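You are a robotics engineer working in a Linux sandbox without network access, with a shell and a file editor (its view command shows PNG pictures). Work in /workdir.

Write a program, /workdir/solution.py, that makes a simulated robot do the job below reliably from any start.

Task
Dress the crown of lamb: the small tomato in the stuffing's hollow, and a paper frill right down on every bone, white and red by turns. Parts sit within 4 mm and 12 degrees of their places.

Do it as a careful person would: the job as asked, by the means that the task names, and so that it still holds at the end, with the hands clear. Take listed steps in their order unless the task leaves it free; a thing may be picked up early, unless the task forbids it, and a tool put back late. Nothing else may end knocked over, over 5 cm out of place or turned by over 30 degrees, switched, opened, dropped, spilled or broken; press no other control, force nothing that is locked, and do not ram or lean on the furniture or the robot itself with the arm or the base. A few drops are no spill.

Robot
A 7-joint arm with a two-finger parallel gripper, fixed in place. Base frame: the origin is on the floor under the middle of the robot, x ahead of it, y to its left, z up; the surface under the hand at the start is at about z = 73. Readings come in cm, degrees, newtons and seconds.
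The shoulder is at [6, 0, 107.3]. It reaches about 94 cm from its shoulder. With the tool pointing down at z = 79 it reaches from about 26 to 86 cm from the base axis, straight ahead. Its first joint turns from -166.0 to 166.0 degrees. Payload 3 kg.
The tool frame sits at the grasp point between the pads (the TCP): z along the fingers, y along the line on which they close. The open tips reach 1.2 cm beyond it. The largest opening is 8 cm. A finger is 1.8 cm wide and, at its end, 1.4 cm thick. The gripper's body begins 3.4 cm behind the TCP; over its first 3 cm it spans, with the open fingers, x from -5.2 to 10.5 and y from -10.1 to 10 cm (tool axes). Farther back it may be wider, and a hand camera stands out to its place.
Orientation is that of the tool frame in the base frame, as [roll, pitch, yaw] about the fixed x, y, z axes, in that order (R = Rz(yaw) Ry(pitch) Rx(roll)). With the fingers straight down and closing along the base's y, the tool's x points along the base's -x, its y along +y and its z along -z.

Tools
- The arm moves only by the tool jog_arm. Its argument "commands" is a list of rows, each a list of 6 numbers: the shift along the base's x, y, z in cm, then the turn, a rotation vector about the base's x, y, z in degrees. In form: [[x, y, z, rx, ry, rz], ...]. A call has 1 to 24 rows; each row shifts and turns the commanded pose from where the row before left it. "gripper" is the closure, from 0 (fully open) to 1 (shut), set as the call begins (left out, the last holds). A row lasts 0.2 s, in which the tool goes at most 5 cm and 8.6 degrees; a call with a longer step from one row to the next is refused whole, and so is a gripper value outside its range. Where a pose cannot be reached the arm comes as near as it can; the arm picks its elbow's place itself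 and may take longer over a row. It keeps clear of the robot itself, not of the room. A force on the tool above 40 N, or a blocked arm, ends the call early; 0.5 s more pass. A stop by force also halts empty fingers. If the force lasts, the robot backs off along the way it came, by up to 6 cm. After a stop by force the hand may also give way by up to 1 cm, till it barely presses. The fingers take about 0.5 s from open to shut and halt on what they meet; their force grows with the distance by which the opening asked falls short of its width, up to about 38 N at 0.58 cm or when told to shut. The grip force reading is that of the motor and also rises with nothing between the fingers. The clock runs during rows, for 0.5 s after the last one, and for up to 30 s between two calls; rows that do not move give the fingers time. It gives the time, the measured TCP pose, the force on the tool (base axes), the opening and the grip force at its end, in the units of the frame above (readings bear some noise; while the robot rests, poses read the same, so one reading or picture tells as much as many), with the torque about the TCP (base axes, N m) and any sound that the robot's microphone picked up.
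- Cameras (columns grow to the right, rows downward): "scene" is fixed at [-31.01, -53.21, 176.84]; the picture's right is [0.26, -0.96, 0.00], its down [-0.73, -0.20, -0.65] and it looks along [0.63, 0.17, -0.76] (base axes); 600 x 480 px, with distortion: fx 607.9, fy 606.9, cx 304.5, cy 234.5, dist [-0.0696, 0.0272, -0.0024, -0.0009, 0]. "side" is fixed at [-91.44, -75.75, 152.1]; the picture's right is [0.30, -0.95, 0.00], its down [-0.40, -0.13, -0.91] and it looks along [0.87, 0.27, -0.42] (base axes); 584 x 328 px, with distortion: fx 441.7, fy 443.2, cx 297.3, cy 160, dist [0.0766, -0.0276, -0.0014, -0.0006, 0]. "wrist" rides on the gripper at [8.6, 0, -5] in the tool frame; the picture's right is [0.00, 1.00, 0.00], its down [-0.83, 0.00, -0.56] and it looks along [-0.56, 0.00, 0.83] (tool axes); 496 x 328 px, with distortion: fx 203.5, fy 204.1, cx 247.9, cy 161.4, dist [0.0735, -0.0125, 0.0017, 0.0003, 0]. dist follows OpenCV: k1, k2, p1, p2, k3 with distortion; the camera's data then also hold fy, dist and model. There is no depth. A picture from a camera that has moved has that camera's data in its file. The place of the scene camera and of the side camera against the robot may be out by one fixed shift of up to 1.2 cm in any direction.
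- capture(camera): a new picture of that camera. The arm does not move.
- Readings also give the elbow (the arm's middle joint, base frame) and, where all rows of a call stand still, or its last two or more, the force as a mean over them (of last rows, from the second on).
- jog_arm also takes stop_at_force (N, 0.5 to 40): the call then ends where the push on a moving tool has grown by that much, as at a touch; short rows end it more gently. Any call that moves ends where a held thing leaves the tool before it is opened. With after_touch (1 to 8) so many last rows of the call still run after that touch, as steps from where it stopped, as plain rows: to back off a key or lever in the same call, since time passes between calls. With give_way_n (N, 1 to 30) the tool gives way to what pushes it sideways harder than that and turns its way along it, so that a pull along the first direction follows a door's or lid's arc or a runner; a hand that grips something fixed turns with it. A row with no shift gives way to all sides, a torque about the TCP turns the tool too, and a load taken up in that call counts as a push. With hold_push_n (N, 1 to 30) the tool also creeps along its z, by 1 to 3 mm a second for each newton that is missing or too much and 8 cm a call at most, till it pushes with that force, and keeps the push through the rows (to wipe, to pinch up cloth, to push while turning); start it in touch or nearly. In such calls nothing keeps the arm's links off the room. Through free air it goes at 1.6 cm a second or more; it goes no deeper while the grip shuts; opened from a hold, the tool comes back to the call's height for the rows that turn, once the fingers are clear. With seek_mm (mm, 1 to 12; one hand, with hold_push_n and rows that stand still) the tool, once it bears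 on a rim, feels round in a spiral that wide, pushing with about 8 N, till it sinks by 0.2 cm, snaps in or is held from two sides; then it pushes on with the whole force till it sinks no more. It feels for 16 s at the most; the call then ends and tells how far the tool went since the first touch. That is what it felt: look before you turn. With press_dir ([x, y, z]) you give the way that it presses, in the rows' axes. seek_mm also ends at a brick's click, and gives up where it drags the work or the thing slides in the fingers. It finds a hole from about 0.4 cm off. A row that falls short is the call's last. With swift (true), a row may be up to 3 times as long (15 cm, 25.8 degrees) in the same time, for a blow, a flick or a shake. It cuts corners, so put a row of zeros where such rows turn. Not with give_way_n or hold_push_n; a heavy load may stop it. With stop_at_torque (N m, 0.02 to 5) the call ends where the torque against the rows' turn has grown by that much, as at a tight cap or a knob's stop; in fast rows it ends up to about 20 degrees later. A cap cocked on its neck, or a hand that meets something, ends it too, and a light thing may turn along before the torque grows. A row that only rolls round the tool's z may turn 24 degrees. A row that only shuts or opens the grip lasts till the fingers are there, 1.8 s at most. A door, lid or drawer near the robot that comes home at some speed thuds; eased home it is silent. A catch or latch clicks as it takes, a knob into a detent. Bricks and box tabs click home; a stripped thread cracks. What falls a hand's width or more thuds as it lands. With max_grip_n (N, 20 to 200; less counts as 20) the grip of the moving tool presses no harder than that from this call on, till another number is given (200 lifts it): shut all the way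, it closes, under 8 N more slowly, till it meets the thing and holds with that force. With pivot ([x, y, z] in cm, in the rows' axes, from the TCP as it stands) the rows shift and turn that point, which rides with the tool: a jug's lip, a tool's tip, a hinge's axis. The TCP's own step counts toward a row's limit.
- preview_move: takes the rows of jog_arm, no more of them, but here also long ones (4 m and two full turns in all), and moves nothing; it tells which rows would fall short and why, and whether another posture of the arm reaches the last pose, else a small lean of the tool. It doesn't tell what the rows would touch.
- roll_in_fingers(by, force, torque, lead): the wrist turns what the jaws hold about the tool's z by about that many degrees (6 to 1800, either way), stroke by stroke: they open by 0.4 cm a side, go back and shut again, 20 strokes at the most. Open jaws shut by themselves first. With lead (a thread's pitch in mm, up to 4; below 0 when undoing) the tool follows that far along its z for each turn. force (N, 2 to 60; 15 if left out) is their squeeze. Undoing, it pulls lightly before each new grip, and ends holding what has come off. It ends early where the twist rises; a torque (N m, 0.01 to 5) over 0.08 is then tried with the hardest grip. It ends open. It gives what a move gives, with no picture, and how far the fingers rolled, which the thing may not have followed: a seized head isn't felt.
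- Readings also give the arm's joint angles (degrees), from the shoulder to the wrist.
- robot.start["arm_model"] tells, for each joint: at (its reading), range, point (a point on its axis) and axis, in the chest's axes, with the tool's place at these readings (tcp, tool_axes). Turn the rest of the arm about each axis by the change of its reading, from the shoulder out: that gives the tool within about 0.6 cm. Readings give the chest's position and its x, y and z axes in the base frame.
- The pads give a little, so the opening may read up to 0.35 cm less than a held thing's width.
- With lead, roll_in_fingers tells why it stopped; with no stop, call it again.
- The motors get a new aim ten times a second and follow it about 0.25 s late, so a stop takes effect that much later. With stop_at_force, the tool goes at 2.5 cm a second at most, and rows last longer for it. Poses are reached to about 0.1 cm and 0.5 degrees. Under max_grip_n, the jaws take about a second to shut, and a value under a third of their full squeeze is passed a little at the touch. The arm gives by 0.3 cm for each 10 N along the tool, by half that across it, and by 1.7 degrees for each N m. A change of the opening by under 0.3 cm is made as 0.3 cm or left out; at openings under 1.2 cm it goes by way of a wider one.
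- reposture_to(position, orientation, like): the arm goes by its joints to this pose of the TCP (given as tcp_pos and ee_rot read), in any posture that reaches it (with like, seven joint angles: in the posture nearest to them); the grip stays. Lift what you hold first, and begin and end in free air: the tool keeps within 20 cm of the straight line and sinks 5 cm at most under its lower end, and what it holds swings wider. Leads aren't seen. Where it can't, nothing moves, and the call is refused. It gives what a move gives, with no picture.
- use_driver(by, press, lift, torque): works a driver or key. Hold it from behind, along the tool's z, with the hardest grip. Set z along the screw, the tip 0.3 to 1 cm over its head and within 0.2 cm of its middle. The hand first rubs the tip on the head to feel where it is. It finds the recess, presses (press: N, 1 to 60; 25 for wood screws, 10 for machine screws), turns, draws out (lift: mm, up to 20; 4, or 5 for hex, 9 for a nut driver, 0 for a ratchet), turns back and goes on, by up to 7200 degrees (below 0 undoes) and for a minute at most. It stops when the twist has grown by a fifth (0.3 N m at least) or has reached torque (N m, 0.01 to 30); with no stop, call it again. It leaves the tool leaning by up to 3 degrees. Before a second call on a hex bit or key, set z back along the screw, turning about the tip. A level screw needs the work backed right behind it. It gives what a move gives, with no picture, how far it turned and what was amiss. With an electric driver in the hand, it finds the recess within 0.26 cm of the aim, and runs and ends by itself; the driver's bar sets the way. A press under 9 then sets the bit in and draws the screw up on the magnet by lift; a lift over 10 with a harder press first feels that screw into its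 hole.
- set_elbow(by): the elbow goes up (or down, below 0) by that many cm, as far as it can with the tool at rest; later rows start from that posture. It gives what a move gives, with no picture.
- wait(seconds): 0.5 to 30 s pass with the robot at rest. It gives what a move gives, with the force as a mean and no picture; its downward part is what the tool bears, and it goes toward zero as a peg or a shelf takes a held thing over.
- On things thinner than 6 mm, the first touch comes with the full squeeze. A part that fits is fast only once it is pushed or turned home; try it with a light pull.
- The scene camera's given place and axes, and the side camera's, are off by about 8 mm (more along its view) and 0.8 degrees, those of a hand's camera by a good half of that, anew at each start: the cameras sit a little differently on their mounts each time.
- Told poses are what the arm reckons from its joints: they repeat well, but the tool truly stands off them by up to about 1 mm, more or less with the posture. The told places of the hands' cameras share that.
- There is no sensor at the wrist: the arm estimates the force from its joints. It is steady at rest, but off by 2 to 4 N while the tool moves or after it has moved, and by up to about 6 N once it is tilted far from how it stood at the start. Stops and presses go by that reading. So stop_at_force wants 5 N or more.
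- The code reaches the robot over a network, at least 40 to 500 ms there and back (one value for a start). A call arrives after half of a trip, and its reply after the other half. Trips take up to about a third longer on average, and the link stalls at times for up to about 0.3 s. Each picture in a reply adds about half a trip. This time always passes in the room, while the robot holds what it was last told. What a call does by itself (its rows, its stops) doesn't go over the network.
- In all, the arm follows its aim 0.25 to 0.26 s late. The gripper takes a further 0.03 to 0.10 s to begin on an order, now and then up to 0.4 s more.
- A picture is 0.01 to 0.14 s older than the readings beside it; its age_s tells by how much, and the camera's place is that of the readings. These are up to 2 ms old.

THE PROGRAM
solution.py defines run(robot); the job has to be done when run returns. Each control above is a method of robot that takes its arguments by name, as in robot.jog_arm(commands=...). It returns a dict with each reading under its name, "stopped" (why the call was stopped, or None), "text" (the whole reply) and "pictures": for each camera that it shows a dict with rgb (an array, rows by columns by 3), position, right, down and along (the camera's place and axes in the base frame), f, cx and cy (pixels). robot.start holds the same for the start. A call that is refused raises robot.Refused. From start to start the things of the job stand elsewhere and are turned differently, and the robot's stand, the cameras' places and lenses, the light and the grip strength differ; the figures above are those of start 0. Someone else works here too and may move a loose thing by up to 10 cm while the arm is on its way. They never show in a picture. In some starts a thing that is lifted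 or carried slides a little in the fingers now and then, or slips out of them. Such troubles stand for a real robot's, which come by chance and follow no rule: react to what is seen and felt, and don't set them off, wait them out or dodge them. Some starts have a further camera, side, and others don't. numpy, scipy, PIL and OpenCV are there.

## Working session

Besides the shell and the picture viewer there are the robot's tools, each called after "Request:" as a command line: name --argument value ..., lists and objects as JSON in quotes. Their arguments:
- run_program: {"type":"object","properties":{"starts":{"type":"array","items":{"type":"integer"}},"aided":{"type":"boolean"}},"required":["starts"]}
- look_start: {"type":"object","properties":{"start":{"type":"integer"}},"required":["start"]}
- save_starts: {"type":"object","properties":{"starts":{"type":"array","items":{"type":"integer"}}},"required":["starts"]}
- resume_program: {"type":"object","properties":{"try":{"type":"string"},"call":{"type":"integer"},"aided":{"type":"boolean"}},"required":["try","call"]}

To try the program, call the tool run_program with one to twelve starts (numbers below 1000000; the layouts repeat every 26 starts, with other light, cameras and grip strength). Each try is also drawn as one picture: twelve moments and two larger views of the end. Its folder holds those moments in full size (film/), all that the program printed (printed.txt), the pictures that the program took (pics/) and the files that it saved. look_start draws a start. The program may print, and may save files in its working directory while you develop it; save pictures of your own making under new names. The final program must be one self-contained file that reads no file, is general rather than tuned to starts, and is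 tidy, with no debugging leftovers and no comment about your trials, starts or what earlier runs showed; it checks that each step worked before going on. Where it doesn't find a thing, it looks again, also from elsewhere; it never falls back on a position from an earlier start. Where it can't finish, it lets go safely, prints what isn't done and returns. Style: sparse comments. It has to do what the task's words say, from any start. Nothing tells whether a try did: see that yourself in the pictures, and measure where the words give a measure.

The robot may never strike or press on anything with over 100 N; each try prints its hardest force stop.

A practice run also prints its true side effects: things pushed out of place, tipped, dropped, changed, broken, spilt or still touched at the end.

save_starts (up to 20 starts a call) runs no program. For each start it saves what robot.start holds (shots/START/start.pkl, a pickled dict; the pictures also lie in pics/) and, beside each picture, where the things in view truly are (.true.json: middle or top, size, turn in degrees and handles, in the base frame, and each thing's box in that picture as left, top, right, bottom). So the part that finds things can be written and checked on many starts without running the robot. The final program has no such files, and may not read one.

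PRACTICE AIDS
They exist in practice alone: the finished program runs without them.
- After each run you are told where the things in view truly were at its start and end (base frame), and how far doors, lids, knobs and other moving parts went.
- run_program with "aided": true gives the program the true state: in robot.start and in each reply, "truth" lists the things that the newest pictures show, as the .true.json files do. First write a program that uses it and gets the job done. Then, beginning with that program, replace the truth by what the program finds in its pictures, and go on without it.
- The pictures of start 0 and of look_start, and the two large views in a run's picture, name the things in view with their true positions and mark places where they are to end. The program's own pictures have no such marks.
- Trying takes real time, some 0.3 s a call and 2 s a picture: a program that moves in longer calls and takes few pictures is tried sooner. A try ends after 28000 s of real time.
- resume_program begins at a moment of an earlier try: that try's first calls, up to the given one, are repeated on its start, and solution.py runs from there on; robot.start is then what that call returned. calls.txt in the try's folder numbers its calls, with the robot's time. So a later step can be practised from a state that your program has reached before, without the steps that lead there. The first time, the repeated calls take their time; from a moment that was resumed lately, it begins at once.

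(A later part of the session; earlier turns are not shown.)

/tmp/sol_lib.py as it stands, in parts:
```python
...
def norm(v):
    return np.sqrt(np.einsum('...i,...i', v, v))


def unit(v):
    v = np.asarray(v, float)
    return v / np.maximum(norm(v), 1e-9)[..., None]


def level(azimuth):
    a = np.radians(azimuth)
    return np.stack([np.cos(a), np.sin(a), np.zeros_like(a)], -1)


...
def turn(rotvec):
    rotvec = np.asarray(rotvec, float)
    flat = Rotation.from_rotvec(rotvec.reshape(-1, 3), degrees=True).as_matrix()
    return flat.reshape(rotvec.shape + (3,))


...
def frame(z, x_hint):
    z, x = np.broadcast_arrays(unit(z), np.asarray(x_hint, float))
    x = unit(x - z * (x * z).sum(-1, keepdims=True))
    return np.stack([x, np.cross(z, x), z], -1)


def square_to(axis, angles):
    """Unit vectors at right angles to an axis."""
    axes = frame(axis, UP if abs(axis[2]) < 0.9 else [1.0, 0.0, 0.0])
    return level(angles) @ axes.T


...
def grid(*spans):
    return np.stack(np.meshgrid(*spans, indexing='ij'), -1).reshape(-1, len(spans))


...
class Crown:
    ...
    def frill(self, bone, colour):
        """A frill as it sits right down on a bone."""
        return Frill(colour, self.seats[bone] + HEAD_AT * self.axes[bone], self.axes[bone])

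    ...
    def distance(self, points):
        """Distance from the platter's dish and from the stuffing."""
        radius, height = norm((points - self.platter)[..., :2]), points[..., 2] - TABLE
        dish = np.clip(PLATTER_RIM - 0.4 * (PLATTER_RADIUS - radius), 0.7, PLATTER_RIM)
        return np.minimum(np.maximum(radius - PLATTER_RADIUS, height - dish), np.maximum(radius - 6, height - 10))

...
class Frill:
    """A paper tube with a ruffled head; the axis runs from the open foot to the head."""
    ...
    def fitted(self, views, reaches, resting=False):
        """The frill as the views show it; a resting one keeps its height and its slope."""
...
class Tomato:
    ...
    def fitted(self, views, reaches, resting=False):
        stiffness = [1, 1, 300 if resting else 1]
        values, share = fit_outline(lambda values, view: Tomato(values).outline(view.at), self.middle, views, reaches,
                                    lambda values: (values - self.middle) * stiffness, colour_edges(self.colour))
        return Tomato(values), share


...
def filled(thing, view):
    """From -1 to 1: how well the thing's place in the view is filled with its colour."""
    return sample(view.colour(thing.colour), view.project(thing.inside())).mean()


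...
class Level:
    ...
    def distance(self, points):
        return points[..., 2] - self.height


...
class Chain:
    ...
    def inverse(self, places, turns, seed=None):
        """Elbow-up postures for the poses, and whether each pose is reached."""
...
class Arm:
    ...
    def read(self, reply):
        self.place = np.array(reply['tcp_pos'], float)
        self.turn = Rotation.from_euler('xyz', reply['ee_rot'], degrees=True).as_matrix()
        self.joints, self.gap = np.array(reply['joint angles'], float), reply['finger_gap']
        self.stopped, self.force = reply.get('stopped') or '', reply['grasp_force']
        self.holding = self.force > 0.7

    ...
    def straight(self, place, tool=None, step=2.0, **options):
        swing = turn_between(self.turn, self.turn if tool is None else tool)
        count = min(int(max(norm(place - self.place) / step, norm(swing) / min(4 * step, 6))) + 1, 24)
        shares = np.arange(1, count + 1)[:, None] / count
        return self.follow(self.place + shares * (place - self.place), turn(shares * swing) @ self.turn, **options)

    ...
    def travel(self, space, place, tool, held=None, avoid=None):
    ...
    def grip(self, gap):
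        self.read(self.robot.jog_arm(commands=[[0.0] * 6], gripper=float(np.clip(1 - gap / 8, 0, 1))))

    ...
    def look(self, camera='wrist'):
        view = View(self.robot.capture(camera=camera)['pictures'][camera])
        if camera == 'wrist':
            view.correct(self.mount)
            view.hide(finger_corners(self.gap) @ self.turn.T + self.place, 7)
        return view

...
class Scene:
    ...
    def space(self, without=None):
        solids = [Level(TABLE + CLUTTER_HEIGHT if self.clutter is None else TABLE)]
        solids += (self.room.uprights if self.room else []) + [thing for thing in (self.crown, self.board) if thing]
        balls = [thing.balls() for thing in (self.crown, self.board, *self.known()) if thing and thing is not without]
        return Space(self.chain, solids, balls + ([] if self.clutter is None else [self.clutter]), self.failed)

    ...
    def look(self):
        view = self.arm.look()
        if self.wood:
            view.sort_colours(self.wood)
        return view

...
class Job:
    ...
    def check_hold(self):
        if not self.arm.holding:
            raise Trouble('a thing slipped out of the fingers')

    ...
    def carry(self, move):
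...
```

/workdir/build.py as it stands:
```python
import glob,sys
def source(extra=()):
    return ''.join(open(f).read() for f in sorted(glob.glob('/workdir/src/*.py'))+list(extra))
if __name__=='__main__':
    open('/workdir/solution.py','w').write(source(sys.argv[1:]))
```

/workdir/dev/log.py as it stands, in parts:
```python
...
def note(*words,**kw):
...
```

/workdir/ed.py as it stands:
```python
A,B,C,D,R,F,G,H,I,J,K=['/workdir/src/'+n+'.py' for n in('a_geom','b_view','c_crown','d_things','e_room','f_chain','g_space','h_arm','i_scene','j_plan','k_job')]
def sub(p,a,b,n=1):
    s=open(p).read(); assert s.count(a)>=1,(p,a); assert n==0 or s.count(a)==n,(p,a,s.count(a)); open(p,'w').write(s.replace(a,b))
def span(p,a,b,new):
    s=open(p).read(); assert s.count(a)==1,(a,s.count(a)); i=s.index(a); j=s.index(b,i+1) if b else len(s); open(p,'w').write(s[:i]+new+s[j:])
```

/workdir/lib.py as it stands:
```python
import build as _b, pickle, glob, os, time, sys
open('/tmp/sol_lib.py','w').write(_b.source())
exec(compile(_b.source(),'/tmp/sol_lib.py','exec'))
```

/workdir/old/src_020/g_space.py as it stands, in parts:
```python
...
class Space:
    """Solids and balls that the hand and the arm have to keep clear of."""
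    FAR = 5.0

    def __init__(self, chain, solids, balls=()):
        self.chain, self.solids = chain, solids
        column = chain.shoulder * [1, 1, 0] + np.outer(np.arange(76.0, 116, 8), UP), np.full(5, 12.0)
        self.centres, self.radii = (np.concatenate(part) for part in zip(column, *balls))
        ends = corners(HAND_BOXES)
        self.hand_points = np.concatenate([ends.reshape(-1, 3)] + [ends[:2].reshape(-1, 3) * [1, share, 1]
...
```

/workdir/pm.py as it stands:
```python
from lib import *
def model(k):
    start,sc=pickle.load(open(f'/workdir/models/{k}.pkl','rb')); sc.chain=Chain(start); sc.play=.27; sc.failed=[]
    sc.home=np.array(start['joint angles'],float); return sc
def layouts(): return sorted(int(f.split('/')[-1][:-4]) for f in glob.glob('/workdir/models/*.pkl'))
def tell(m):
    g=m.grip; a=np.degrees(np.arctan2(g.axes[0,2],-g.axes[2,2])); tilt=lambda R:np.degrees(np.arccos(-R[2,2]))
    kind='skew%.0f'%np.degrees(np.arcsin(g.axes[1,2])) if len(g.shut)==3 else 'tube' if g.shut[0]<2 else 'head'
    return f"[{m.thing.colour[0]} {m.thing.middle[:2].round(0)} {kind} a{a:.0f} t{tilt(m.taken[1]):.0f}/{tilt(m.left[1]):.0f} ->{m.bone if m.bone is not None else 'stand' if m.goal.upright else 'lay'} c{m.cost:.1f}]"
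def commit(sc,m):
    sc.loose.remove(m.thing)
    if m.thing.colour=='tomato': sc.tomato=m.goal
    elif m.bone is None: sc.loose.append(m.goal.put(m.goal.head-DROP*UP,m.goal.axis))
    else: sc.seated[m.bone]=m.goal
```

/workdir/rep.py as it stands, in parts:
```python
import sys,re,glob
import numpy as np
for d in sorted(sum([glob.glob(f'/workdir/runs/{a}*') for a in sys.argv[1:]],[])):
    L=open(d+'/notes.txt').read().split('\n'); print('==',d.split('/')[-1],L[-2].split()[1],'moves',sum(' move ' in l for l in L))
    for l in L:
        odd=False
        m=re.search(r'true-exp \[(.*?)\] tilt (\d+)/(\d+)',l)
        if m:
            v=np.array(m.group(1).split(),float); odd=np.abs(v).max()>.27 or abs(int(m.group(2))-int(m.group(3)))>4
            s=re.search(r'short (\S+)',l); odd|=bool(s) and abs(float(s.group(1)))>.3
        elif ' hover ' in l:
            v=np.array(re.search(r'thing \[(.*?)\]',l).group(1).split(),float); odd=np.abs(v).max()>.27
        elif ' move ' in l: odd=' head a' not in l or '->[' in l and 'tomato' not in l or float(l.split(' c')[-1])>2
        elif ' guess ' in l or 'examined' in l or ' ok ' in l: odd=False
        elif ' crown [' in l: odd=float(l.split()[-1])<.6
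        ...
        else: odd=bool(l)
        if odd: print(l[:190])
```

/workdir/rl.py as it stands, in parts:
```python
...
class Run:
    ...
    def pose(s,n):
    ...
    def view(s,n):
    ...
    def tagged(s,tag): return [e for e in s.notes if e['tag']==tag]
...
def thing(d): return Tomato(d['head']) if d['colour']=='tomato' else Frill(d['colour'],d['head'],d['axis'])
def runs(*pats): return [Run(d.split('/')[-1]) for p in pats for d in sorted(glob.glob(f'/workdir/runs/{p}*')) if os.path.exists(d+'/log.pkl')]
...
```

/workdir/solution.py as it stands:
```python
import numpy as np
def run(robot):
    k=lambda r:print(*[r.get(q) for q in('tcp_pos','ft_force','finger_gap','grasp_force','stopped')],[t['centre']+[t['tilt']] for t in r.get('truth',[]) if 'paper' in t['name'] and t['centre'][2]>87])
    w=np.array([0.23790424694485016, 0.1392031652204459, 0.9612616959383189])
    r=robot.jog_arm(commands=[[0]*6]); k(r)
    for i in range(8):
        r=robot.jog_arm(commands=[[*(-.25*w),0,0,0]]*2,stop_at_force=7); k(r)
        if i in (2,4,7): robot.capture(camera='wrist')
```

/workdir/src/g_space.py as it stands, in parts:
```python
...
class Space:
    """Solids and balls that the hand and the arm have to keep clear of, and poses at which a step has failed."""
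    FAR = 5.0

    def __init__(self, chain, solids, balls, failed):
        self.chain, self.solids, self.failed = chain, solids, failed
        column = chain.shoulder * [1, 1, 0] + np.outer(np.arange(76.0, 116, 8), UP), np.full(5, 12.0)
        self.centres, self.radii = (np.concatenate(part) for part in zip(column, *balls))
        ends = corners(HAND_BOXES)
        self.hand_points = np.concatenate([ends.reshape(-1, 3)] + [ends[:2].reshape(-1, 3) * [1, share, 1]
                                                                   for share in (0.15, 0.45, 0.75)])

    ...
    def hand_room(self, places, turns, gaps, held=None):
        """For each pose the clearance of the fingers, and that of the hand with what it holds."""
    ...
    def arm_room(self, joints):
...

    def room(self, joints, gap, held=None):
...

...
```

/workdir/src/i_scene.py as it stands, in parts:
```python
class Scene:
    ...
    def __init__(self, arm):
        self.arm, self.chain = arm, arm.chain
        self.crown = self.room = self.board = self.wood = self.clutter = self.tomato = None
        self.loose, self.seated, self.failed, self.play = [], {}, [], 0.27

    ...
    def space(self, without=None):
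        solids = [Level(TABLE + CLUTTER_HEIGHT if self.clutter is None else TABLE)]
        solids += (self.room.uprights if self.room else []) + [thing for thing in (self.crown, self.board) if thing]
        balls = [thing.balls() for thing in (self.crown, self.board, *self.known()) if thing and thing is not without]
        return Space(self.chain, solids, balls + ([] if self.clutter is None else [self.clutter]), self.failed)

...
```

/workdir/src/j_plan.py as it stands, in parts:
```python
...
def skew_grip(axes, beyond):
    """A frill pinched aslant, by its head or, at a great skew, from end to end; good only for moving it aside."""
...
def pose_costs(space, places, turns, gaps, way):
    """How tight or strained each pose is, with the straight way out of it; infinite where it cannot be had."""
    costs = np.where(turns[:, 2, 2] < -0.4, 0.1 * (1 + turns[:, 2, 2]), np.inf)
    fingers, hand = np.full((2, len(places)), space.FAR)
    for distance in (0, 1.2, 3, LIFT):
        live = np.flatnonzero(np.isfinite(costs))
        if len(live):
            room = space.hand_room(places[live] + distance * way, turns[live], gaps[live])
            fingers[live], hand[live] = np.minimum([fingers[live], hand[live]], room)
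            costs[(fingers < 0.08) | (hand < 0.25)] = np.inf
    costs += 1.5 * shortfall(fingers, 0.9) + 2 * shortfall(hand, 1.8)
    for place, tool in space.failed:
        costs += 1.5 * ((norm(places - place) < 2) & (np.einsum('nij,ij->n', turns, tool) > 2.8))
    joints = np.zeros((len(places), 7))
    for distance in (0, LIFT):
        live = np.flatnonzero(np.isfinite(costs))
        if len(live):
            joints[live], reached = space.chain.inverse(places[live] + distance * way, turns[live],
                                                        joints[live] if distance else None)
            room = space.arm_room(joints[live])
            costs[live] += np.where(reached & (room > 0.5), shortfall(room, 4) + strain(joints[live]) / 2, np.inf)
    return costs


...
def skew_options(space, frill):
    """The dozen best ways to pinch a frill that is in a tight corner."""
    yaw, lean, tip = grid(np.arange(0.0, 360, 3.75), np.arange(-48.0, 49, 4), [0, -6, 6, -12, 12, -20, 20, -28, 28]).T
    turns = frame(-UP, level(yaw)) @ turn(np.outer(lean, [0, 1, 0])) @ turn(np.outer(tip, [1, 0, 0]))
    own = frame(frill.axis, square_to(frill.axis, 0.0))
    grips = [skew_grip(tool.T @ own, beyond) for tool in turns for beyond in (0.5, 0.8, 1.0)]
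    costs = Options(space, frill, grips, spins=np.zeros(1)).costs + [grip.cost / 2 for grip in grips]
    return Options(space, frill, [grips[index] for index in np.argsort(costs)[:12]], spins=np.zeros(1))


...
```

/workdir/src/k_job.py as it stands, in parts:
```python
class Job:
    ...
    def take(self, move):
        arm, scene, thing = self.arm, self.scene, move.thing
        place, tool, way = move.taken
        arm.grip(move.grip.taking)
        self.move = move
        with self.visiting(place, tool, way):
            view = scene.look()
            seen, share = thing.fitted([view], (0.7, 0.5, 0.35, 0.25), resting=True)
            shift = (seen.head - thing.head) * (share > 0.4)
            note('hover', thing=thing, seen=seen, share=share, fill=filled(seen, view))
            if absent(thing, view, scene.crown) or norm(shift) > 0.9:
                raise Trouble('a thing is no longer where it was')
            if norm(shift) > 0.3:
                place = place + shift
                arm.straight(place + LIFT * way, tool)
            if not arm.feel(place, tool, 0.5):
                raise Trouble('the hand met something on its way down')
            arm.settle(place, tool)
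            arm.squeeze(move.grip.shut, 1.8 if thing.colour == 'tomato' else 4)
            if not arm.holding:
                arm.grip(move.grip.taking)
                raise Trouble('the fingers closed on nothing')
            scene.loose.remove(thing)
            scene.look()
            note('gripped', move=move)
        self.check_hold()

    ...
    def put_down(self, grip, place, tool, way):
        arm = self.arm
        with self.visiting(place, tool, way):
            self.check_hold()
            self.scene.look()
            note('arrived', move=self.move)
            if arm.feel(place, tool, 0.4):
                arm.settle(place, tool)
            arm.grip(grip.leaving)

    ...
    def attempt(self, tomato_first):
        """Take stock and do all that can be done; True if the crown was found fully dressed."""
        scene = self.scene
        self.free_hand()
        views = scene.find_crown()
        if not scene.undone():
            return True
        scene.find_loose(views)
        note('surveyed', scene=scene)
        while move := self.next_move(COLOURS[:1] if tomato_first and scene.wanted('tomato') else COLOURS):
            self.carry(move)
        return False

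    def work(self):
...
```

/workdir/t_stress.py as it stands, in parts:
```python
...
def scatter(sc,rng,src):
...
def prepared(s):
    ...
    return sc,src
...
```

```bash
cd /workdir && sed -i 's/np.arange(-48.0, 49, 4), \[0, -6/np.arange(-64.0, 65, 4), [0, -6/' src/j_plan.py && cat > t_x.py <<'E'
from t_stress import *
for s,xy in ((22,[33,82]),(23,[86,30]),(25,[58,36]),(0,[80,-34]),(0,[73,-24])):
    sc,src=prepared(s); rng=np.random.default_rng(s)
    for i in range(20):
        f=scatter(sc,rng,src)
        if norm(f.middle[:2]-xy)<1:
            t=time.time(); o=skew_options(sc.space(),f); g=o.grips[0]; print(s,f.middle.round(1),f.axis.round(2),o.costs.round(1)[:4],o.turns[0].T.round(2).tolist(),g.axes[:,2].round(2),round(time.time()-t))
E
python t_x.py
```

```text
22 [32.5 82.1 74.1] [ 0.99 -0.07  0.12] [inf inf inf inf] [[0.44, -0.0, -0.9], [0.0, -1.0, 0.0], [-0.9, 0.0, -0.44]] [ 0.32  0.07 -0.94] 4
23 [85.7 29.7 74.1] [0.53 0.84 0.12] [inf inf inf inf] [[0.44, 0.0, -0.9], [-0.0, -1.0, -0.0], [-0.9, -0.0, -0.44]] [ 0.12 -0.84 -0.53] 3
25 [57.8 36.1 74.1] [0.99 0.1  0.12] [inf inf inf inf] [[0.44, 0.0, -0.9], [-0.0, -1.0, -0.0], [-0.9, -0.0, -0.44]] [ 0.32 -0.1  -0.94] 4
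0 [ 79.7 -33.8  74.1] [0.31 0.94 0.12] [inf inf inf inf] [[0.44, -0.0, -0.9], [0.0, -1.0, -0.0], [-0.9, -0.0, -0.44]] [ 0.03 -0.94 -0.33] 4
0 [ 73.2 -24.2  74.1] [0.78 0.61 0.12] [inf inf inf inf] [[0.44, 0.0, -0.9], [-0.0, -1.0, 0.0], [-0.9, 0.0, -0.44]] [ 0.23 -0.61 -0.76] 4
```

```bash
cd /workdir && cat > t_x.py <<'E'
from t_stress import *
for s,xy in ((25,[58,36]),(0,[73,-24])):
    sc,src=prepared(s); rng=np.random.default_rng(s)
    for i in range(20):
        f=scatter(sc,rng,src)
        if norm(f.middle[:2]-xy)<1: break
    sp=sc.space()
    print(s,f.head.round(1),f.foot.round(1),[(u.point.round(1),u.normal.round(2),u.distance(f.head).round(1)) for u in sc.room.uprights],'clutter',np.sort(norm(sc.clutter[0]-f.middle))[:3].round(1),sc.board.values.round(1))
    yaw,lean,tip=grid(np.arange(0.,360,3.75),np.arange(-64.,65,4),[0,-6,6,-12,12]).T
    turns=frame(-UP,level(yaw))@turn(np.outer(lean,[0,1,0]))@turn(np.outer(tip,[1,0,0]))
    own=frame(f.axis,square_to(f.axis,0.))
    G=[skew_grip(t.T@own,.8) for t in turns]; H=np.array([g.head for g in G]); gaps=np.array([g.taking for g in G]); sk=np.degrees(np.arcsin([abs(g.axes[1,2]) for g in G]))
    P=f.head-np.einsum('nij,nj->ni',turns,H)
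    fi,ha=sp.hand_room(P,turns,gaps); live=np.flatnonzero((fi>-1)&(ha>-1))
    J,ok=sc.chain.inverse(P[live],turns[live]); ar=sp.arm_room(J)
    q=np.minimum.reduce([fi[live]*3,ha[live],ar/2,np.where(ok,9,-9)])
    for sg in (1,-1):
        k=np.argmax(np.where(lean[live]*sg>0,q,-99)); i=live[k]
        print('  skew %.0f yaw %.0f lean %.0f tip %.0f'%(sk[i],yaw[i],lean[i],tip[i]),'f %.2f h %.2f arm %.1f'%(fi[i],ha[i],ar[k]),ok[k],J[k].round(0),[round(float(x.distance(P[i]+sp.hand_points@turns[i].T).min()),1) for x in sp.solids])
E
python t_x.py
```

```text
25 [59.4 36.3 74.3] [55.4 35.9 73.8] [(array([104.3, -41.8,  73. ]), array([-1., -0.,  0.]), np.float64(45.7)), (array([67.4, 38.8, 73. ]), array([-0.01, -1.  ,  0.  ]), np.float64(3.6)), (array([83.6, -3.4, 73. ]), array([-0.88,  0.02,  0.47]), np.float64(22.9))] clutter [62.7 62.7 62.8] [ 64.   21.9 177.3]
  skew 84 yaw 105 lean 44 tip -6 f 0.01 h 0.03 arm 4.9 True [ 28.  44.  -0. 107.  80.  41.  36.] [1.2, 34.9, 0.1, 15.6, 13.3, 0.2]
  skew 75 yaw 281 lean -28 tip -6 f 0.13 h 0.08 arm -0.3 True [  30.   45.   -0.  104.   49.   39. -114.] [1.1, 34.5, 1.2, 15.2, 12.4, 0.1]Traceback (most recent call last):
  File "/workdir/t_x.py", line 8, in <module>
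    print(s,f.head.round(1),f.foot.round(1),[(u.point.round(1),u.normal.round(2),u.distance(f.head).round(1)) for u in sc.room.uprights],'clutter',np.sort(norm(sc.clutter[0]-f.middle))[:3].round(1),sc.board.values.round(1))
                                                                                                                                                                                                      ^^^^^^^^^^^^^^^
AttributeError: 'Board' object has no attribute 'values'
```

```bash
cd /workdir && python - <<'E'
from ed import *
sub(G,'''    """Solids and balls that the hand and the arm have to keep clear of, and poses at which a step has failed."""''','''    """Solids and balls that the hand and the arm have to keep clear of."""''')
sub(G,"def __init__(self, chain, solids, balls, failed):\n        self.chain, self.solids, self.failed = chain, solids, failed","def __init__(self, chain, solids, balls, failed, slack):\n        \"\"\"Failed are the poses at which a step has gone wrong; slack is by how much the margins may be cut.\"\"\"\n        self.chain, self.solids, self.failed, self.slack = chain, solids, failed, slack")
sub(I,"self.loose, self.seated, self.failed, self.play = [], {}, [], 0.27","self.loose, self.seated, self.failed, self.slack, self.play = [], {}, [], 0.0, 0.27")
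sub(I,"        return Space(self.chain, solids, balls + ([] if self.clutter is None else [self.clutter]), self.failed)","        return Space(self.chain, solids, balls + ([self.clutter] if self.clutter else []), self.failed, self.slack)")
sub(J,"costs[(fingers < 0.08) | (hand < 0.25)] = np.inf","costs[(fingers < 0.08 - space.slack / 2) | (hand < 0.25 - space.slack)] = np.inf")
sub(J,"reached & (room > 0.5)","reached & (room > 0.5 - space.slack)")
sub(K,"            self.carry(move)\n        return False","            self.carry(move)\n        scene.slack = min(scene.slack + 0.2 * bool(scene.loose), 0.6)\n        return False")
E
sed -i 's/sc.failed=\[\]/sc.failed=[]; sc.slack=0/' pm.py; grep -n "Scene(" *.py | head; grep -h TROUBLE runs/01[0-9]*/notes.txt runs/02*/notes.txt | sed 's/.*TROUBLE//' | sort | uniq -c | sort -rn; grep -B3 "slipped\|no longer\|stopped on" runs/01[5-9]*/notes.txt runs/02*/notes.txt | grep "TROUBLE\|move \|gripped" | cut -c6-150 | tail -50
```

```text
t_st.py:5:    start,V,T,cr=ready(s); arm=Arm(Fake(start)); sc=Scene(arm); sc.crown=cr; sc.room=Room(V[:5],cr,arm.chain.shoulder)
t_stock.py:18:    start,V,T,cr=survey(f'runs/015_start{s}/log.pkl'); sc=Scene(Arm(Fake(start))); sc.crown=cr; sc.room=Room(V[:6],cr,sc.chain.shoulder)
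      7  no free way leads there
      5  the grip did not hold
      5  the arm was stopped on its way
      5  a thing is no longer where it was
      2  the hand met something on its way down
      2  a thing slipped out of the fingers
      1  the crown is no longer where it was
      1  a frill missed its bone
      1  a frill did not go down
017_start2/notes.txt- 500 t901/1003 gripped true-exp [-0.21 -0.    0.06] tilt 0/0 gap 2.46 f 4.8
017_start2/notes.txt: 502 t905/1008 TROUBLE the arm was stopped on its way
017_start3/notes.txt- 149 t260/285 move white [31.6 56.6 76.4] ax[ 0.   -0.04  1.  ] head a0 t2/16 ->9 c0.0
017_start3/notes.txt: 152 t269/291 TROUBLE a thing is no longer where it was
017_start3/notes.txt- 226 t383/408 move white [31.6 56.6 76.6] ax[ 0.01 -0.04  1.  ] head a0 t2/16 ->9 c0.0
017_start3/notes.txt: 229 t396/414 TROUBLE a thing is no longer where it was
019_start13/notes.txt-  70 t132/153 move tomato [46.2 -5.9 74.9] ax[0. 0. 1.] head a15 t15/15 ->[64.3  7.  84.1] c1.7
019_start13/notes.txt:  75 t148/161 TROUBLE a thing is no longer where it was
019_start17/notes.txt- 276 t472/537 gripped true-exp [-0.03  0.03  0.01] tilt 1/0 gap 2.38 f 14.2
019_start17/notes.txt: 276 t477/541 TROUBLE the arm was stopped on its way
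020_start22/notes.txt- 109 t168/159 gripped true-exp [-0.07 -0.05  0.05] tilt 2/0 gap 3.88 f 19.4
020_start22/notes.txt: 109 t170/161 TROUBLE a thing slipped out of the fingers
020_start23/notes.txt- 398 t696/627 gripped true-exp [-0.11  0.05 -0.01] tilt 1/0 gap 2.42 f 6.5
020_start23/notes.txt: 404 t704/636 TROUBLE the crown is no longer where it was
020_start23/notes.txt-1045 t1815/1496 move white [62.  11.9 75.1] ax[ 0.2   0.72 -0.67] tube a-90 t42/7 ->[ 35.5 -36.3  74.2] c5.2
020_start23/notes.txt:1048 t1826/1502 TROUBLE a thing is no longer where it was
020_start25/notes.txt-  76 t114/124 gripped true-exp [ 0.05 -0.01  0.01] tilt 0/0 gap 4.37 f 3.7
020_start25/notes.txt:  76 t117/126 TROUBLE a thing slipped out of the fingers
027_start22/notes.txt- 121 t203/203 move white [33.8 64.5 76.4] ax[-0. -0.  1.] head a0 t0/16 ->10 c0.0
027_start22/notes.txt: 124 t215/209 TROUBLE a thing is no longer where it was
027_start23/notes.txt- 446 t748/633 move red [79.8 32.9 75.4] ax[-0. -0.  1.] skew-28 a0 t28/28 ->[ 36.3 -34.9  75.6] c4.1
027_start23/notes.txt: 446 t758/637 TROUBLE the arm was stopped on its way
027_start30/notes.txt-  71 t127/110 gripped true-exp [ 0.02 -0.06  0.09] tilt 0/0 gap 4.4 f 2.5
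027_start30/notes.txt:  71 t136/116 TROUBLE the arm was stopped on its way
027_start30/notes.txt- 155 t293/224 gripped true-exp [ 0.09  0.06 -0.03] tilt 0/0 gap 4.4 f 2.1
027_start30/notes.txt: 155 t301/229 TROUBLE the arm was stopped on its way
```

```bash
cd /workdir && cat > t_x.py <<'E'
import re,glob,numpy as np
N=0
for f in sorted(glob.glob('runs/01[6-9]*/notes.txt')+glob.glob('runs/02*/notes.txt')):
    g=None
    for l in open(f):
        if ' move ' in l: mv=l.strip()
        m=re.search(r'(gripped|arrived|entered) true-exp \[(.*?)\] tilt (\d+)/(\d+) gap (\S+) f (\S+)',l)
        if not m: continue
        v=np.array(m.group(2).split(),float); t=int(m.group(3))-int(m.group(4))
        if m.group(1)=='gripped': g=(v,t,m.group(5),m.group(6))
        elif m.group(1)=='arrived' and g:
            N+=1; d=v-g[0]
            if 2>np.linalg.norm(d)>.24 or abs(t-g[1])>4: print(f[5:16],l.split()[0],d.round(2),v,'tilt',t-g[1],g[2:],m.group(5),m.group(6),mv.split(']')[2])
            g=None
print(N)
E
python t_x.py
```

```text
017_start1/ 155 [ 0.01 -0.02 -0.02] [ 0.12 -0.09  0.32] tilt 5 ('2.45', '7.2') 2.43 7.8  head a0 t2/16 ->3 c0.0
020_start12 291 [ 0.   -0.02  0.34] [ 0.   -0.    0.44] tilt 0 ('2.41', '8.6') 2.39 8.6  head a0 t0/16 ->3 c0.0
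020_start12 325 [0.19 0.18 0.22] [-0.06 -0.19  0.4 ] tilt -9 ('2.5', '4.1') 2.46 3.5  skew-39 a59 t32/21 ->[ 34.8 -31.1  74.2
020_start22 250 [-0.06 -0.1   0.3 ] [ 0.03 -0.02  0.25] tilt 0 ('2.39', '7.0') 2.39 6.4  head a10 t10/13 ->3 c0.0
020_start25 440 [-0.38  0.04  0.07] [-0.28  0.03  0.07] tilt -1 ('2.4', '7.6') 2.39 6.8  head a0 t0/16 ->11 c0.0
027_start22 276 [ 0.05 -0.22  0.21] [ 0.13 -0.1   0.16] tilt -2 ('2.43', '7.3') 2.39 6.2  head a-20 t20/16 ->0 c0.0
027_start30 159 [ 0.07 -0.06  0.27] [ 0.16 -0.    0.24] tilt 5 ('4.4', '2.1') 4.39 2.2  head a0 t0/0 ->[44.2 54.  84.1
027_start38 628 [0.22 0.   0.18] [ 0.   -0.37  0.32] tilt -12 ('2.52', '4.4') 2.52 3.9  skew-38 a59 t32/21 ->[40.8 27.  74.2
459
```

```bash
cd /workdir && cat > t_hand.py <<'E'
from rl import *
def strayed(frill,view):
    seen,share=frill.fitted([view],(0.7,0.5,0.35,0.25))
    ray=unit(frill.foot-view.at)
    return norm(np.cross(seen.foot-frill.foot,ray)),share,filled(frill,view)
rows=[]
for r in runs('019','020','027'):
    for e in r.tagged('entered')+r.tagged('arrived'):
        m=e['move']
        if m['bone'] is None or not hasattr(m['goal'],'keys') : continue
        P,R,g=r.pose(e['pic'])
        if P[2]<86 or norm(P-m['left'][0])>5: continue
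        v=r.view(e['pic']); G=m['grip']; f=Frill(m['thing']['colour'],P+R@G['head'],R@G['axes'][:,2])
        a=np.degrees(np.arctan2(G['axes'][0,2],-G['axes'][2,2]))
        out=[strayed(x,v) for x in (f,f.put(f.head,turn(25*R[:,1])@f.axis),f.put(f.head,turn(-25*R[:,1])@f.axis))]
        rows.append((r.d[-11:],e['pic'],e['tag'],f.colour,a,np.array(out)))
pickle.dump(rows,open('/tmp/hand.pkl','wb'))
for col in('white','red'):
  for tag in('arrived','entered'):
    A=np.array([x[5] for x in rows if x[3]==col and x[2]==tag]); print(col,tag,len(A))
    for k in range(3): print('   ',k,'dev',np.percentile(A[:,k,0],[0,5,50,95,100]).round(2),'share',np.percentile(A[:,k,1],[0,5,50,95,100]).round(2),'fill',np.percentile(A[:,k,2],[0,5,50,95,100]).round(2))
print([(x[:2],x[3],round(x[4]),x[5][0].round(2).tolist()) for x in rows if x[5][0,0]>.45][:30])
E
time python t_hand.py
```

```text
white arrived 144
    0 dev [0.01 0.03 0.19 0.52 0.97] share [0.06 0.13 0.21 0.38 0.44] fill [-0.6  -0.1   0.93  1.    1.  ]
    1 dev [0.09 0.27 0.71 1.14 1.37] share [0.07 0.12 0.21 0.35 0.46] fill [-0.58 -0.12  0.88  1.    1.  ]
    2 dev [0.02 0.18 0.79 1.35 1.62] share [0.04 0.08 0.16 0.35 0.43] fill [-0.7  -0.16  0.95  1.    1.  ]
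white entered 144
    0 dev [0.01 0.03 0.11 0.29 0.45] share [0.05 0.13 0.24 0.36 0.43] fill [-0.54 -0.12  0.93  1.    1.  ]
    1 dev [0.09 0.21 0.64 1.11 1.22] share [0.03 0.1  0.19 0.37 0.42] fill [-0.66 -0.16  0.87  1.    1.  ]
    2 dev [0.11 0.22 0.75 1.29 1.86] share [0.04 0.07 0.16 0.33 0.42] fill [-0.66 -0.14  0.95  1.    1.  ]
red arrived 145
    0 dev [0.01 0.02 0.11 0.28 0.91] share [0.21 0.25 0.38 0.46 0.49] fill [0.25 0.51 0.86 1.   1.  ]
    1 dev [0.08 0.26 0.94 1.34 1.68] share [0.05 0.25 0.38 0.44 0.51] fill [0.36 0.52 0.78 0.99 1.  ]
    2 dev [0.14 0.49 0.91 1.23 1.34] share [0.08 0.12 0.27 0.44 0.49] fill [0.35 0.61 0.88 1.   1.  ]
red entered 143
    0 dev [0.01 0.02 0.1  0.4  1.23] share [0.12 0.22 0.38 0.46 0.51] fill [0.3  0.46 0.87 1.   1.  ]
    1 dev [0.13 0.38 0.98 1.39 1.53] share [0.08 0.21 0.38 0.46 0.49] fill [0.21 0.47 0.78 0.97 1.  ]
    2 dev [0.03 0.3  1.   1.31 1.53] share [0.02 0.14 0.27 0.4  0.46] fill [0.4  0.58 0.89 1.   1.  ]
[(('019_start10', 159), 'white', 10, [0.53, 0.16, 1.0]), (('019_start10', 198), 'white', -20, [0.63, 0.12, 1.0]), (('019_start13', 245), 'white', 0, [0.48, 0.21, 0.89]), (('019_start14', 131), 'white', 0, [0.45, 0.19, 0.33]), (('019_start16', 557), 'white', 53, [0.45, 0.15, 1.0]), (('019_start16', 652), 'red', -30, [0.47, 0.27, 0.83]), (('019_start16', 555), 'white', 53, [0.65, 0.14, 1.0]), (('019_start17', 152), 'white', 10, [0.58, 0.13, 1.0]), (('/019_start2', 353), 'red', -30, [1.23, 0.27, 0.3]), (('020_start12', 293), 'red', 0, [0.55, 0.29, 0.99]), (('020_start18', 318), 'red', -30, [0.98, 0.19, 0.4]), (('020_start18', 102), 'white', 0, [0.76, 0.12, 0.32]), (('020_start22', 435), 'red', -30, [0.51, 0.24, 0.52]), (('020_start23', 347), 'white', 10, [0.97, 0.13, 1.0]), (('020_start23', 707), 'red', 53, [0.91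, 0.21, 1.0]), (('027_start21', 153), 'white', 0, [0.49, 0.25, -0.09]), (('027_start29', 149), 'white', 0, [0.49, 0.22, 0.79]), (('027_start30', 294), 'white', 0, [0.68, 0.25, 1.0]), (('027_start38', 138), 'white', 0, [0.46, 0.24, 1.0]), (('027_start38', 156), 'white', 0, [0.52, 0.19, -0.06])]
real	0m46.798s
user	0m44.884s
sys	0m0.482s
```

```bash
cd /workdir && python - <<'E'
from ed import *
sub(K,"            scene.look()\n            note('gripped', move=move)\n","            note('gripped', move=move)\n")
sub(K,"            scene.look()\n            note('entered', move=move)\n","")
sub(K,"            self.scene.look()\n            note('arrived', move=self.move)\n","")
E
cat > dev/sab.py <<'E'

_take,_bone=Job.take,Job.put_on_bone
def sab(job):
    if not hasattr(job,'rng'):
        job.rng=np.random.default_rng(int(job.arm.robot.start['pictures']['wrist']['rgb'].sum())); k=job.rng.permutation(np.arange(1,13))
        job.events={int(a):b for a,b in zip(k,EVENTS)}; job.count=-1; note('SAB',job.events)
def take(self,move):
    sab(self); self.count+=1; _take(self,move); arm=self.arm
    if self.events.get(self.count)=='near' and move.thing.colour!='tomato':
        d=unit((self.scene.crown.middle-arm.place)*[1,1,0])*self.rng.uniform(0,5)+self.rng.uniform(2,9)*UP
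        arm.straight(arm.place+d); arm.grip(4); note('SAB near',arm.place); self.check_hold()
def bone(self,move):
    arm=self.arm; e=self.events.get(self.count); place,tool,way=move.left; out=self.scene.crown.outward[move.bone]
    if e=='miss':
        d=square_to(way,self.rng.uniform(0,360))*self.rng.uniform(.55,1.0); move.left=(place+d,tool,way); note('SAB miss',(d@tool).round(2))
    if e in('out','in'):
        arm.travel(self.scene.space(),place+LIFT*way,tool,move.grip.box(move.thing),self.scene.crown.middle)
        arm.straight(arm.place+out*(self.rng.uniform(1,3) if e=='out' else -self.rng.uniform(3.5,6))); arm.grip(4); note('SAB '+e,arm.place); self.check_hold()
    _bone(self,move)
Job.take,Job.put_on_bone=take,bone
E
echo "EVENTS=['miss','near','miss','near']" > /tmp/ev1.py; python build.py dev/log.py dev/sab.py /tmp/ev1.py; python -c "import ast;ast.parse(open('solution.py').read())"; sed -i "s/elif ' guess ' in l or 'examined' in l or ' ok ' in l: odd=False/elif ' guess ' in l or ' ok ' in l: odd=False/" rep.py
```

```text
(no output)
```

Request:
run_program --starts '[26,31,32,33,34,35]' --aided true

```text
start 26: the program ran to its end; ended at 1330 s after 813 calls; force stops 0; side effects: none; picture: runs/032_start26/film.png
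truly, at the start (base frame, cm): paper frill middle [58.3, -19.2, 76.4], turned 45.0 degrees; paper frill middle [66.5, -27.4, 76.4], turned 45.0 degrees; paper frill middle [55.9, -25.1, 76.4], turned -147.0 degrees; paper frill middle [62.5, -31.4, 76.4], turned 45.0 degrees; paper frill middle [41.1, -19.1, 75.4], turned 36.0 degrees; paper frill middle [58.5, -35.4, 76.4], turned 45.0 degrees; paper frill middle [62.4, -23.3, 76.4], turned 45.0 degrees; paper frill middle [77.9, -32.6, 75.4], turned 125.0 degrees; paper frill middle [58.8, -28.9, 76.4], turned -11.0 degrees; paper frill middle [66.6, -35.5, 76.4], turned 45.0 degrees; paper frill middle [54.4, -31.3, 76.4], turned 45.0 degrees; paper frill middle [62.6, -39.5, 76.4], turned 45.0 degrees; small tomato middle [21.6, -42.4, 74.8], turned 56.0 degrees; frill board middle [60.5, -29.4, 74.3], turned -135.0 degrees
truly, at the end (base frame, cm): paper frill middle [35.4, -49.8, 86.7], turned 59.0 degrees; paper frill middle [35.6, -45.6, 86.7], turned 89.0 degrees; paper frill middle [51.5, -45.6, 86.7], turned 158.0 degrees; paper frill middle [37.6, -53.6, 86.7], turned 60.0 degrees; paper frill middle [37.6, -41.9, 86.7], turned 171.0 degrees; paper frill middle [45.6, -55.8, 86.7], turned 159.0 degrees; paper frill middle [49.3, -53.7, 86.7], turned 135.0 degrees; paper frill middle [41.4, -39.9, 86.7], turned -132.0 degrees; paper frill middle [41.3, -55.7, 86.7], turned 6.0 degrees; paper frill middle [49.3, -42.0, 86.7], turned 59.0 degrees; paper frill middle [45.7, -39.7, 86.7], turned -14.0 degrees; paper frill middle [51.5, -50.0, 86.7], turned -30.0 degrees; small tomato middle [43.4, -47.6, 83.9], turned 55.0 degrees; lamb crown roast middle [43.5, -47.7, 80.5], turned -135.0 degrees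; serving platter middle [43.5, -47.7, 74.0], turned 45.0 degrees; crown roast leaflet middle [69.6, -59.9, 86.3], turned -136.0 degrees
Looking again: a thing slipped out of the fingers.
Looking again: a frill did not go down.
Looking again: a thing slipped out of the fingers.
Looking again: a frill did not go down.
Looking again: the crown is no longer where it was.
The crown is dressed.

start 31: the program ran to its end; ended at 3354 s after 2047 calls; force stops 0; side effects: none; picture: runs/032_start31/film.png
truly, at the start (base frame, cm): paper frill middle [21.6, 59.2, 76.4], turned 137.0 degrees; paper frill middle [25.8, 67.3, 76.4], turned 144.0 degrees; paper frill middle [25.7, 55.3, 76.4], turned 137.0 degrees; paper frill middle [33.7, 63.8, 76.4], turned 137.0 degrees; paper frill middle [29.8, 51.5, 76.4], turned 137.0 degrees; paper frill middle [37.7, 60.0, 76.4], turned 137.0 degrees; paper frill middle [28.4, 78.3, 75.4], turned 68.0 degrees; paper frill middle [36.1, 82.4, 75.4], turned -96.0 degrees; paper frill middle [29.7, 59.6, 76.4], turned 137.0 degrees; paper frill middle [37.6, 68.0, 76.4], turned 137.0 degrees; paper frill middle [33.8, 55.7, 76.4], turned 137.0 degrees; paper frill middle [44.3, 65.1, 76.4], turned -28.0 degrees; small tomato middle [64.1, 31.6, 74.8], turned 111.0 degrees; frill board middle [31.7, 61.7, 74.3], turned -43.0 degrees
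truly, at the end (base frame, cm): paper frill middle [45.4, 41.2, 86.7], turned 134.0 degrees; paper frill middle [59.2, 49.1, 86.7], turned 127.0 degrees; paper frill middle [57.1, 52.7, 86.7], turned 28.0 degrees; paper frill middle [43.3, 44.9, 86.7], turned 113.0 degrees; paper frill middle [53.4, 39.0, 86.7], turned 133.0 degrees; paper frill middle [49.0, 39.1, 86.7], turned -44.0 degrees; paper frill middle [43.3, 49.3, 86.7], turned 85.0 degrees; paper frill middle [41.3, 88.8, 74.1], turned 170.0 degrees; paper frill middle [49.2, 55.1, 86.7], turned 133.0 degrees; paper frill middle [45.5, 52.8, 86.7], turned 169.0 degrees; paper frill middle [59.3, 44.8, 86.7], turned -68.0 degrees; paper frill middle [57.1, 41.1, 86.7], turned 19.0 degrees; small tomato middle [51.1, 47.0, 83.9], turned -23.0 degrees; drip cup middle [84.0, 9.8, 74.8], turned 135.0 degrees; glass tube middle [82.9, 25.3, 80.7], turned 135.0 degrees; drip cup middle [78.6, 4.4, 74.8], turned 135.0 degrees
Looking again: a thing slipped out of the fingers.
Looking again: a thing slipped out of the fingers.
Looking again: a frill did not stay on its bone.
Looking again: the fingers closed on nothing.
Not done: 1 of the bones have no frill right down.

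start 32: the program ran to its end; ended at 1225 s after 764 calls; force stops 0; side effects: none; picture: runs/032_start32/film.png
truly, at the start (base frame, cm): paper frill middle [43.1, 18.8, 75.4], turned -123.0 degrees; paper frill middle [69.5, 26.8, 76.4], turned 35.0 degrees; paper frill middle [54.8, 22.0, 76.4], turned 90.0 degrees; paper frill middle [66.4, 22.0, 76.4], turned 90.0 degrees; paper frill middle [52.1, 15.0, 76.4], turned -148.0 degrees; paper frill middle [66.4, 16.4, 76.4], turned 90.0 degrees; paper frill middle [60.6, 27.6, 76.4], turned 90.0 degrees; paper frill middle [68.6, 34.4, 75.4], turned -44.0 degrees; paper frill middle [60.6, 22.0, 76.4], turned 90.0 degrees; paper frill middle [77.7, 19.1, 74.1], turned -69.0 degrees; paper frill middle [60.6, 16.4, 76.4], turned 90.0 degrees; paper frill middle [72.2, 16.4, 76.4], turned 90.0 degrees; small tomato middle [50.0, -21.2, 74.8], turned 14.0 degrees; lamb crown roast middle [64.5, -3.0, 80.5], turned -90.0 degrees; frill board middle [63.5, 22.0, 74.3], turned -90.0 degrees; serving platter middle [64.5, -3.0, 74.0], turned 90.0 degrees
truly, at the end (base frame, cm): paper frill middle [72.8, -3.0, 86.7], turned 19.0 degrees; paper frill middle [57.3, -7.1, 86.7], turned 35.0 degrees; paper frill middle [68.7, -10.2, 86.7], turned 177.0 degrees; paper frill middle [64.5, 5.3, 86.7], turned 136.0 degrees; paper frill middle [60.4, -10.2, 86.7], turned 140.0 degrees; paper frill middle [71.7, 1.1, 86.7], turned 66.0 degrees; paper frill middle [56.2, -3.0, 86.7], turned 114.0 degrees; paper frill middle [57.4, 1.0, 86.7], turned 113.0 degrees; paper frill middle [68.7, 4.2, 86.7], turned 83.0 degrees; paper frill middle [71.7, -7.2, 86.7], turned -28.0 degrees; paper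 frill middle [60.4, 4.2, 86.7], turned 133.0 degrees; paper frill middle [64.4, -11.3, 86.7], turned 136.0 degrees; small tomato middle [64.6, -3.0, 83.9], turned 141.0 degrees; lamb crown roast middle [64.5, -3.0, 80.5], turned -90.0 degrees; serving platter middle [64.5, -3.0, 74.0], turned 90.0 degrees; crown roast leaflet middle [90.2, 6.0, 86.3], turned -93.0 degrees
Looking again: a thing slipped out of the fingers.
Looking again: a frill missed its bone.
Looking again: a thing slipped out of the fingers.
Looking again: a thing slipped out of the fingers.
The crown is dressed.

start 33: the program ran to its end; ended at 1414 s after 892 calls; force stops 0; side effects: none; picture: runs/032_start33/film.png
truly, at the start (base frame, cm): paper frill middle [64.8, 37.6, 76.4], turned 90.0 degrees; paper frill middle [76.4, 37.6, 76.4], turned 90.0 degrees; paper frill middle [64.8, 32.0, 76.4], turned 90.0 degrees; paper frill middle [76.4, 32.0, 76.4], turned 90.0 degrees; paper frill middle [52.5, 19.9, 75.4], turned -125.0 degrees; paper frill middle [76.4, 26.4, 76.4], turned 90.0 degrees; paper frill middle [70.5, 44.2, 75.4], turned 113.0 degrees; paper frill middle [81.4, 45.2, 75.4], turned 1.0 degrees; paper frill middle [70.6, 32.0, 76.4], turned 90.0 degrees; paper frill middle [88.0, 31.6, 75.4], turned 10.0 degrees; paper frill middle [70.6, 26.4, 76.4], turned 90.0 degrees; paper frill middle [82.2, 26.4, 76.4], turned 90.0 degrees; small tomato middle [73.5, -13.7, 74.8], turned 96.0 degrees; lamb crown roast middle [74.5, 7.0, 80.5], turned -90.0 degrees; frill board middle [73.5, 32.0, 74.3], turned -90.0 degrees
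truly, at the end (base frame, cm): paper frill middle [78.7, -0.2, 86.7], turned 131.0 degrees; paper frill middle [74.6, 15.3, 86.7], turned 36.0 degrees; paper frill middle [70.4, 14.1, 86.7], turned 168.0 degrees; paper frill middle [67.5, 11.0, 86.7], turned 123.0 degrees; paper frill middle [66.3, 7.0, 86.7], turned 159.0 degrees; paper frill middle [74.6, -1.4, 86.7], turned 131.0 degrees; paper frill middle [82.9, 6.9, 86.7], turned 37.0 degrees; paper frill middle [81.6, 2.8, 86.7], turned -5.0 degrees; paper frill middle [78.7, 14.1, 86.7], turned -102.0 degrees; paper frill middle [81.6, 11.2, 86.7], turned -52.0 degrees; paper frill middle [70.5, -0.2, 86.7], turned 83.0 degrees; paper frill middle [67.5, 2.9, 86.7], turned 178.0 degrees; small tomato middle [74.6, 7.1, 83.9], turned 104.0 degrees; lamb crown roast middle [74.6, 7.0, 80.5], turned -90.0 degrees; serving platter middle [74.5, 7.0, 74.0], turned 90.0 degrees; crown roast leaflet middle [100.9, 13.1, 86.3], turned -90.0 degrees
Looking again: a thing slipped out of the fingers.
Looking again: a frill did not go down.
Looking again: a thing slipped out of the fingers.
Looking again: a frill did not go down.
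Looking again: a frill missed its bone.
Looking again: the arm was stopped on its way.
The crown is dressed.

start 34: the program ran to its end; ended at 1213 s after 764 calls; force stops 0; side effects: none; picture: runs/032_start34/film.png
truly, at the start (base frame, cm): paper frill middle [57.0, 51.9, 76.4], turned 84.0 degrees; paper frill middle [68.5, 50.6, 76.4], turned 84.0 degrees; paper frill middle [56.4, 46.3, 76.4], turned 84.0 degrees; paper frill middle [67.9, 45.1, 76.4], turned 84.0 degrees; paper frill middle [43.4, 31.1, 75.4], turned -49.0 degrees; paper frill middle [67.3, 39.5, 76.4], turned 84.0 degrees; paper frill middle [62.8, 51.2, 76.4], turned 84.0 degrees; paper frill middle [74.3, 50.0, 76.4], turned 84.0 degrees; paper frill middle [62.2, 45.7, 76.4], turned 84.0 degrees; paper frill middle [73.7, 44.4, 76.4], turned 84.0 degrees; paper frill middle [57.9, 35.1, 74.1], turned 18.0 degrees; paper frill middle [73.1, 38.9, 76.4], turned 84.0 degrees; small tomato middle [46.9, 10.2, 74.8], turned 103.0 degrees; lamb crown roast middle [64.5, 17.0, 80.5], turned -90.0 degrees; serving platter middle [64.5, 17.0, 74.0], turned 90.0 degrees; drip cup middle [53.7, -11.1, 74.8], turned 90.0 degrees
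truly, at the end (base frame, cm): paper frill middle [64.5, 25.4, 86.7], turned 4.0 degrees; paper frill middle [60.3, 24.2, 86.7], turned 76.0 degrees; paper frill middle [71.7, 21.2, 86.7], turned 59.0 degrees; paper frill middle [72.8, 17.1, 86.7], turned -164.0 degrees; paper frill middle [57.3, 12.9, 86.7], turned -178.0 degrees; paper frill middle [68.7, 24.2, 86.7], turned 75.0 degrees; paper frill middle [71.7, 12.9, 86.7], turned -113.0 degrees; paper frill middle [60.5, 10.0, 86.7], turned -146.0 degrees; paper frill middle [57.3, 21.2, 86.7], turned 76.0 degrees; paper frill middle [56.3, 17.2, 86.7], turned -59.0 degrees; paper frill middle [64.5, 8.7, 86.7], turned -11.0 degrees; paper frill middle [68.5, 9.9, 86.7], turned 156.0 degrees; small tomato middle [64.4, 17.2, 83.9], turned 129.0 degrees; lamb crown roast middle [64.5, 17.0, 80.5], turned -90.0 degrees; serving platter middle [64.5, 17.0, 74.0], turned 90.0 degrees; crown roast leaflet middle [91.5, 28.1, 86.3], turned -89.0 degrees
Looking again: a thing slipped out of the fingers.
Looking again: a thing slipped out of the fingers.
Looking again: a thing slipped out of the fingers.
Looking again: a frill did not go down.
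The crown is dressed.

start 35: the program ran to its end; ended at 1270 s after 839 calls; force stops 0; side effects: none; picture: runs/032_start35/film.png
truly, at the start (base frame, cm): paper frill middle [56.3, 26.0, 76.4], turned 90.0 degrees; paper frill middle [66.6, 26.9, 76.4], turned 24.0 degrees; paper frill middle [56.4, 20.4, 76.4], turned 90.0 degrees; paper frill middle [68.0, 20.5, 76.4], turned 90.0 degrees; paper frill middle [45.5, 5.5, 75.4], turned 60.0 degrees; paper frill middle [68.0, 14.9, 76.4], turned 90.0 degrees; paper frill middle [46.0, 24.2, 75.4], turned 97.0 degrees; paper frill middle [68.4, 34.1, 75.4], turned -76.0 degrees; paper frill middle [62.2, 20.5, 76.4], turned 90.0 degrees; paper frill middle [73.8, 20.6, 76.4], turned 90.0 degrees; paper frill middle [62.2, 14.9, 76.4], turned 90.0 degrees; paper frill middle [73.8, 15.0, 76.4], turned 90.0 degrees; small tomato middle [45.6, -13.6, 74.8], turned 80.0 degrees
truly, at the end (base frame, cm): paper frill middle [72.8, -3.1, 86.7], turned 82.0 degrees; paper frill middle [71.5, 1.0, 86.7], turned -38.0 degrees; paper frill middle [60.5, 4.0, 86.7], turned -43.0 degrees; paper frill middle [64.4, -11.3, 86.7], turned 137.0 degrees; paper frill middle [56.2, -3.1, 86.7], turned 8.0 degrees; paper frill middle [71.5, -7.3, 86.7], turned -168.0 degrees; paper frill middle [60.4, -10.3, 86.7], turned 36.0 degrees; paper frill middle [57.4, 1.2, 86.7], turned -107.0 degrees; paper frill middle [68.6, -10.3, 86.7], turned -6.0 degrees; paper frill middle [57.3, -7.2, 86.7], turned 59.0 degrees; paper frill middle [68.6, 4.1, 86.7], turned 84.0 degrees; paper frill middle [64.4, 5.2, 86.7], turned 142.0 degrees; small tomato middle [64.4, -3.0, 83.9], turned 57.0 degrees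; lamb crown roast middle [64.5, -3.0, 80.5], turned -90.0 degrees; serving platter middle [64.5, -3.0, 74.0], turned 90.0 degrees; crown roast leaflet middle [91.6, 8.6, 86.3], turned -94.0 degrees
Looking again: a thing slipped out of the fingers.
Looking again: a frill did not go down.
Looking again: a frill did not go down.
Looking again: a thing slipped out of the fingers.
Looking again: a thing slipped out of the fingers.
The crown is dressed.
```

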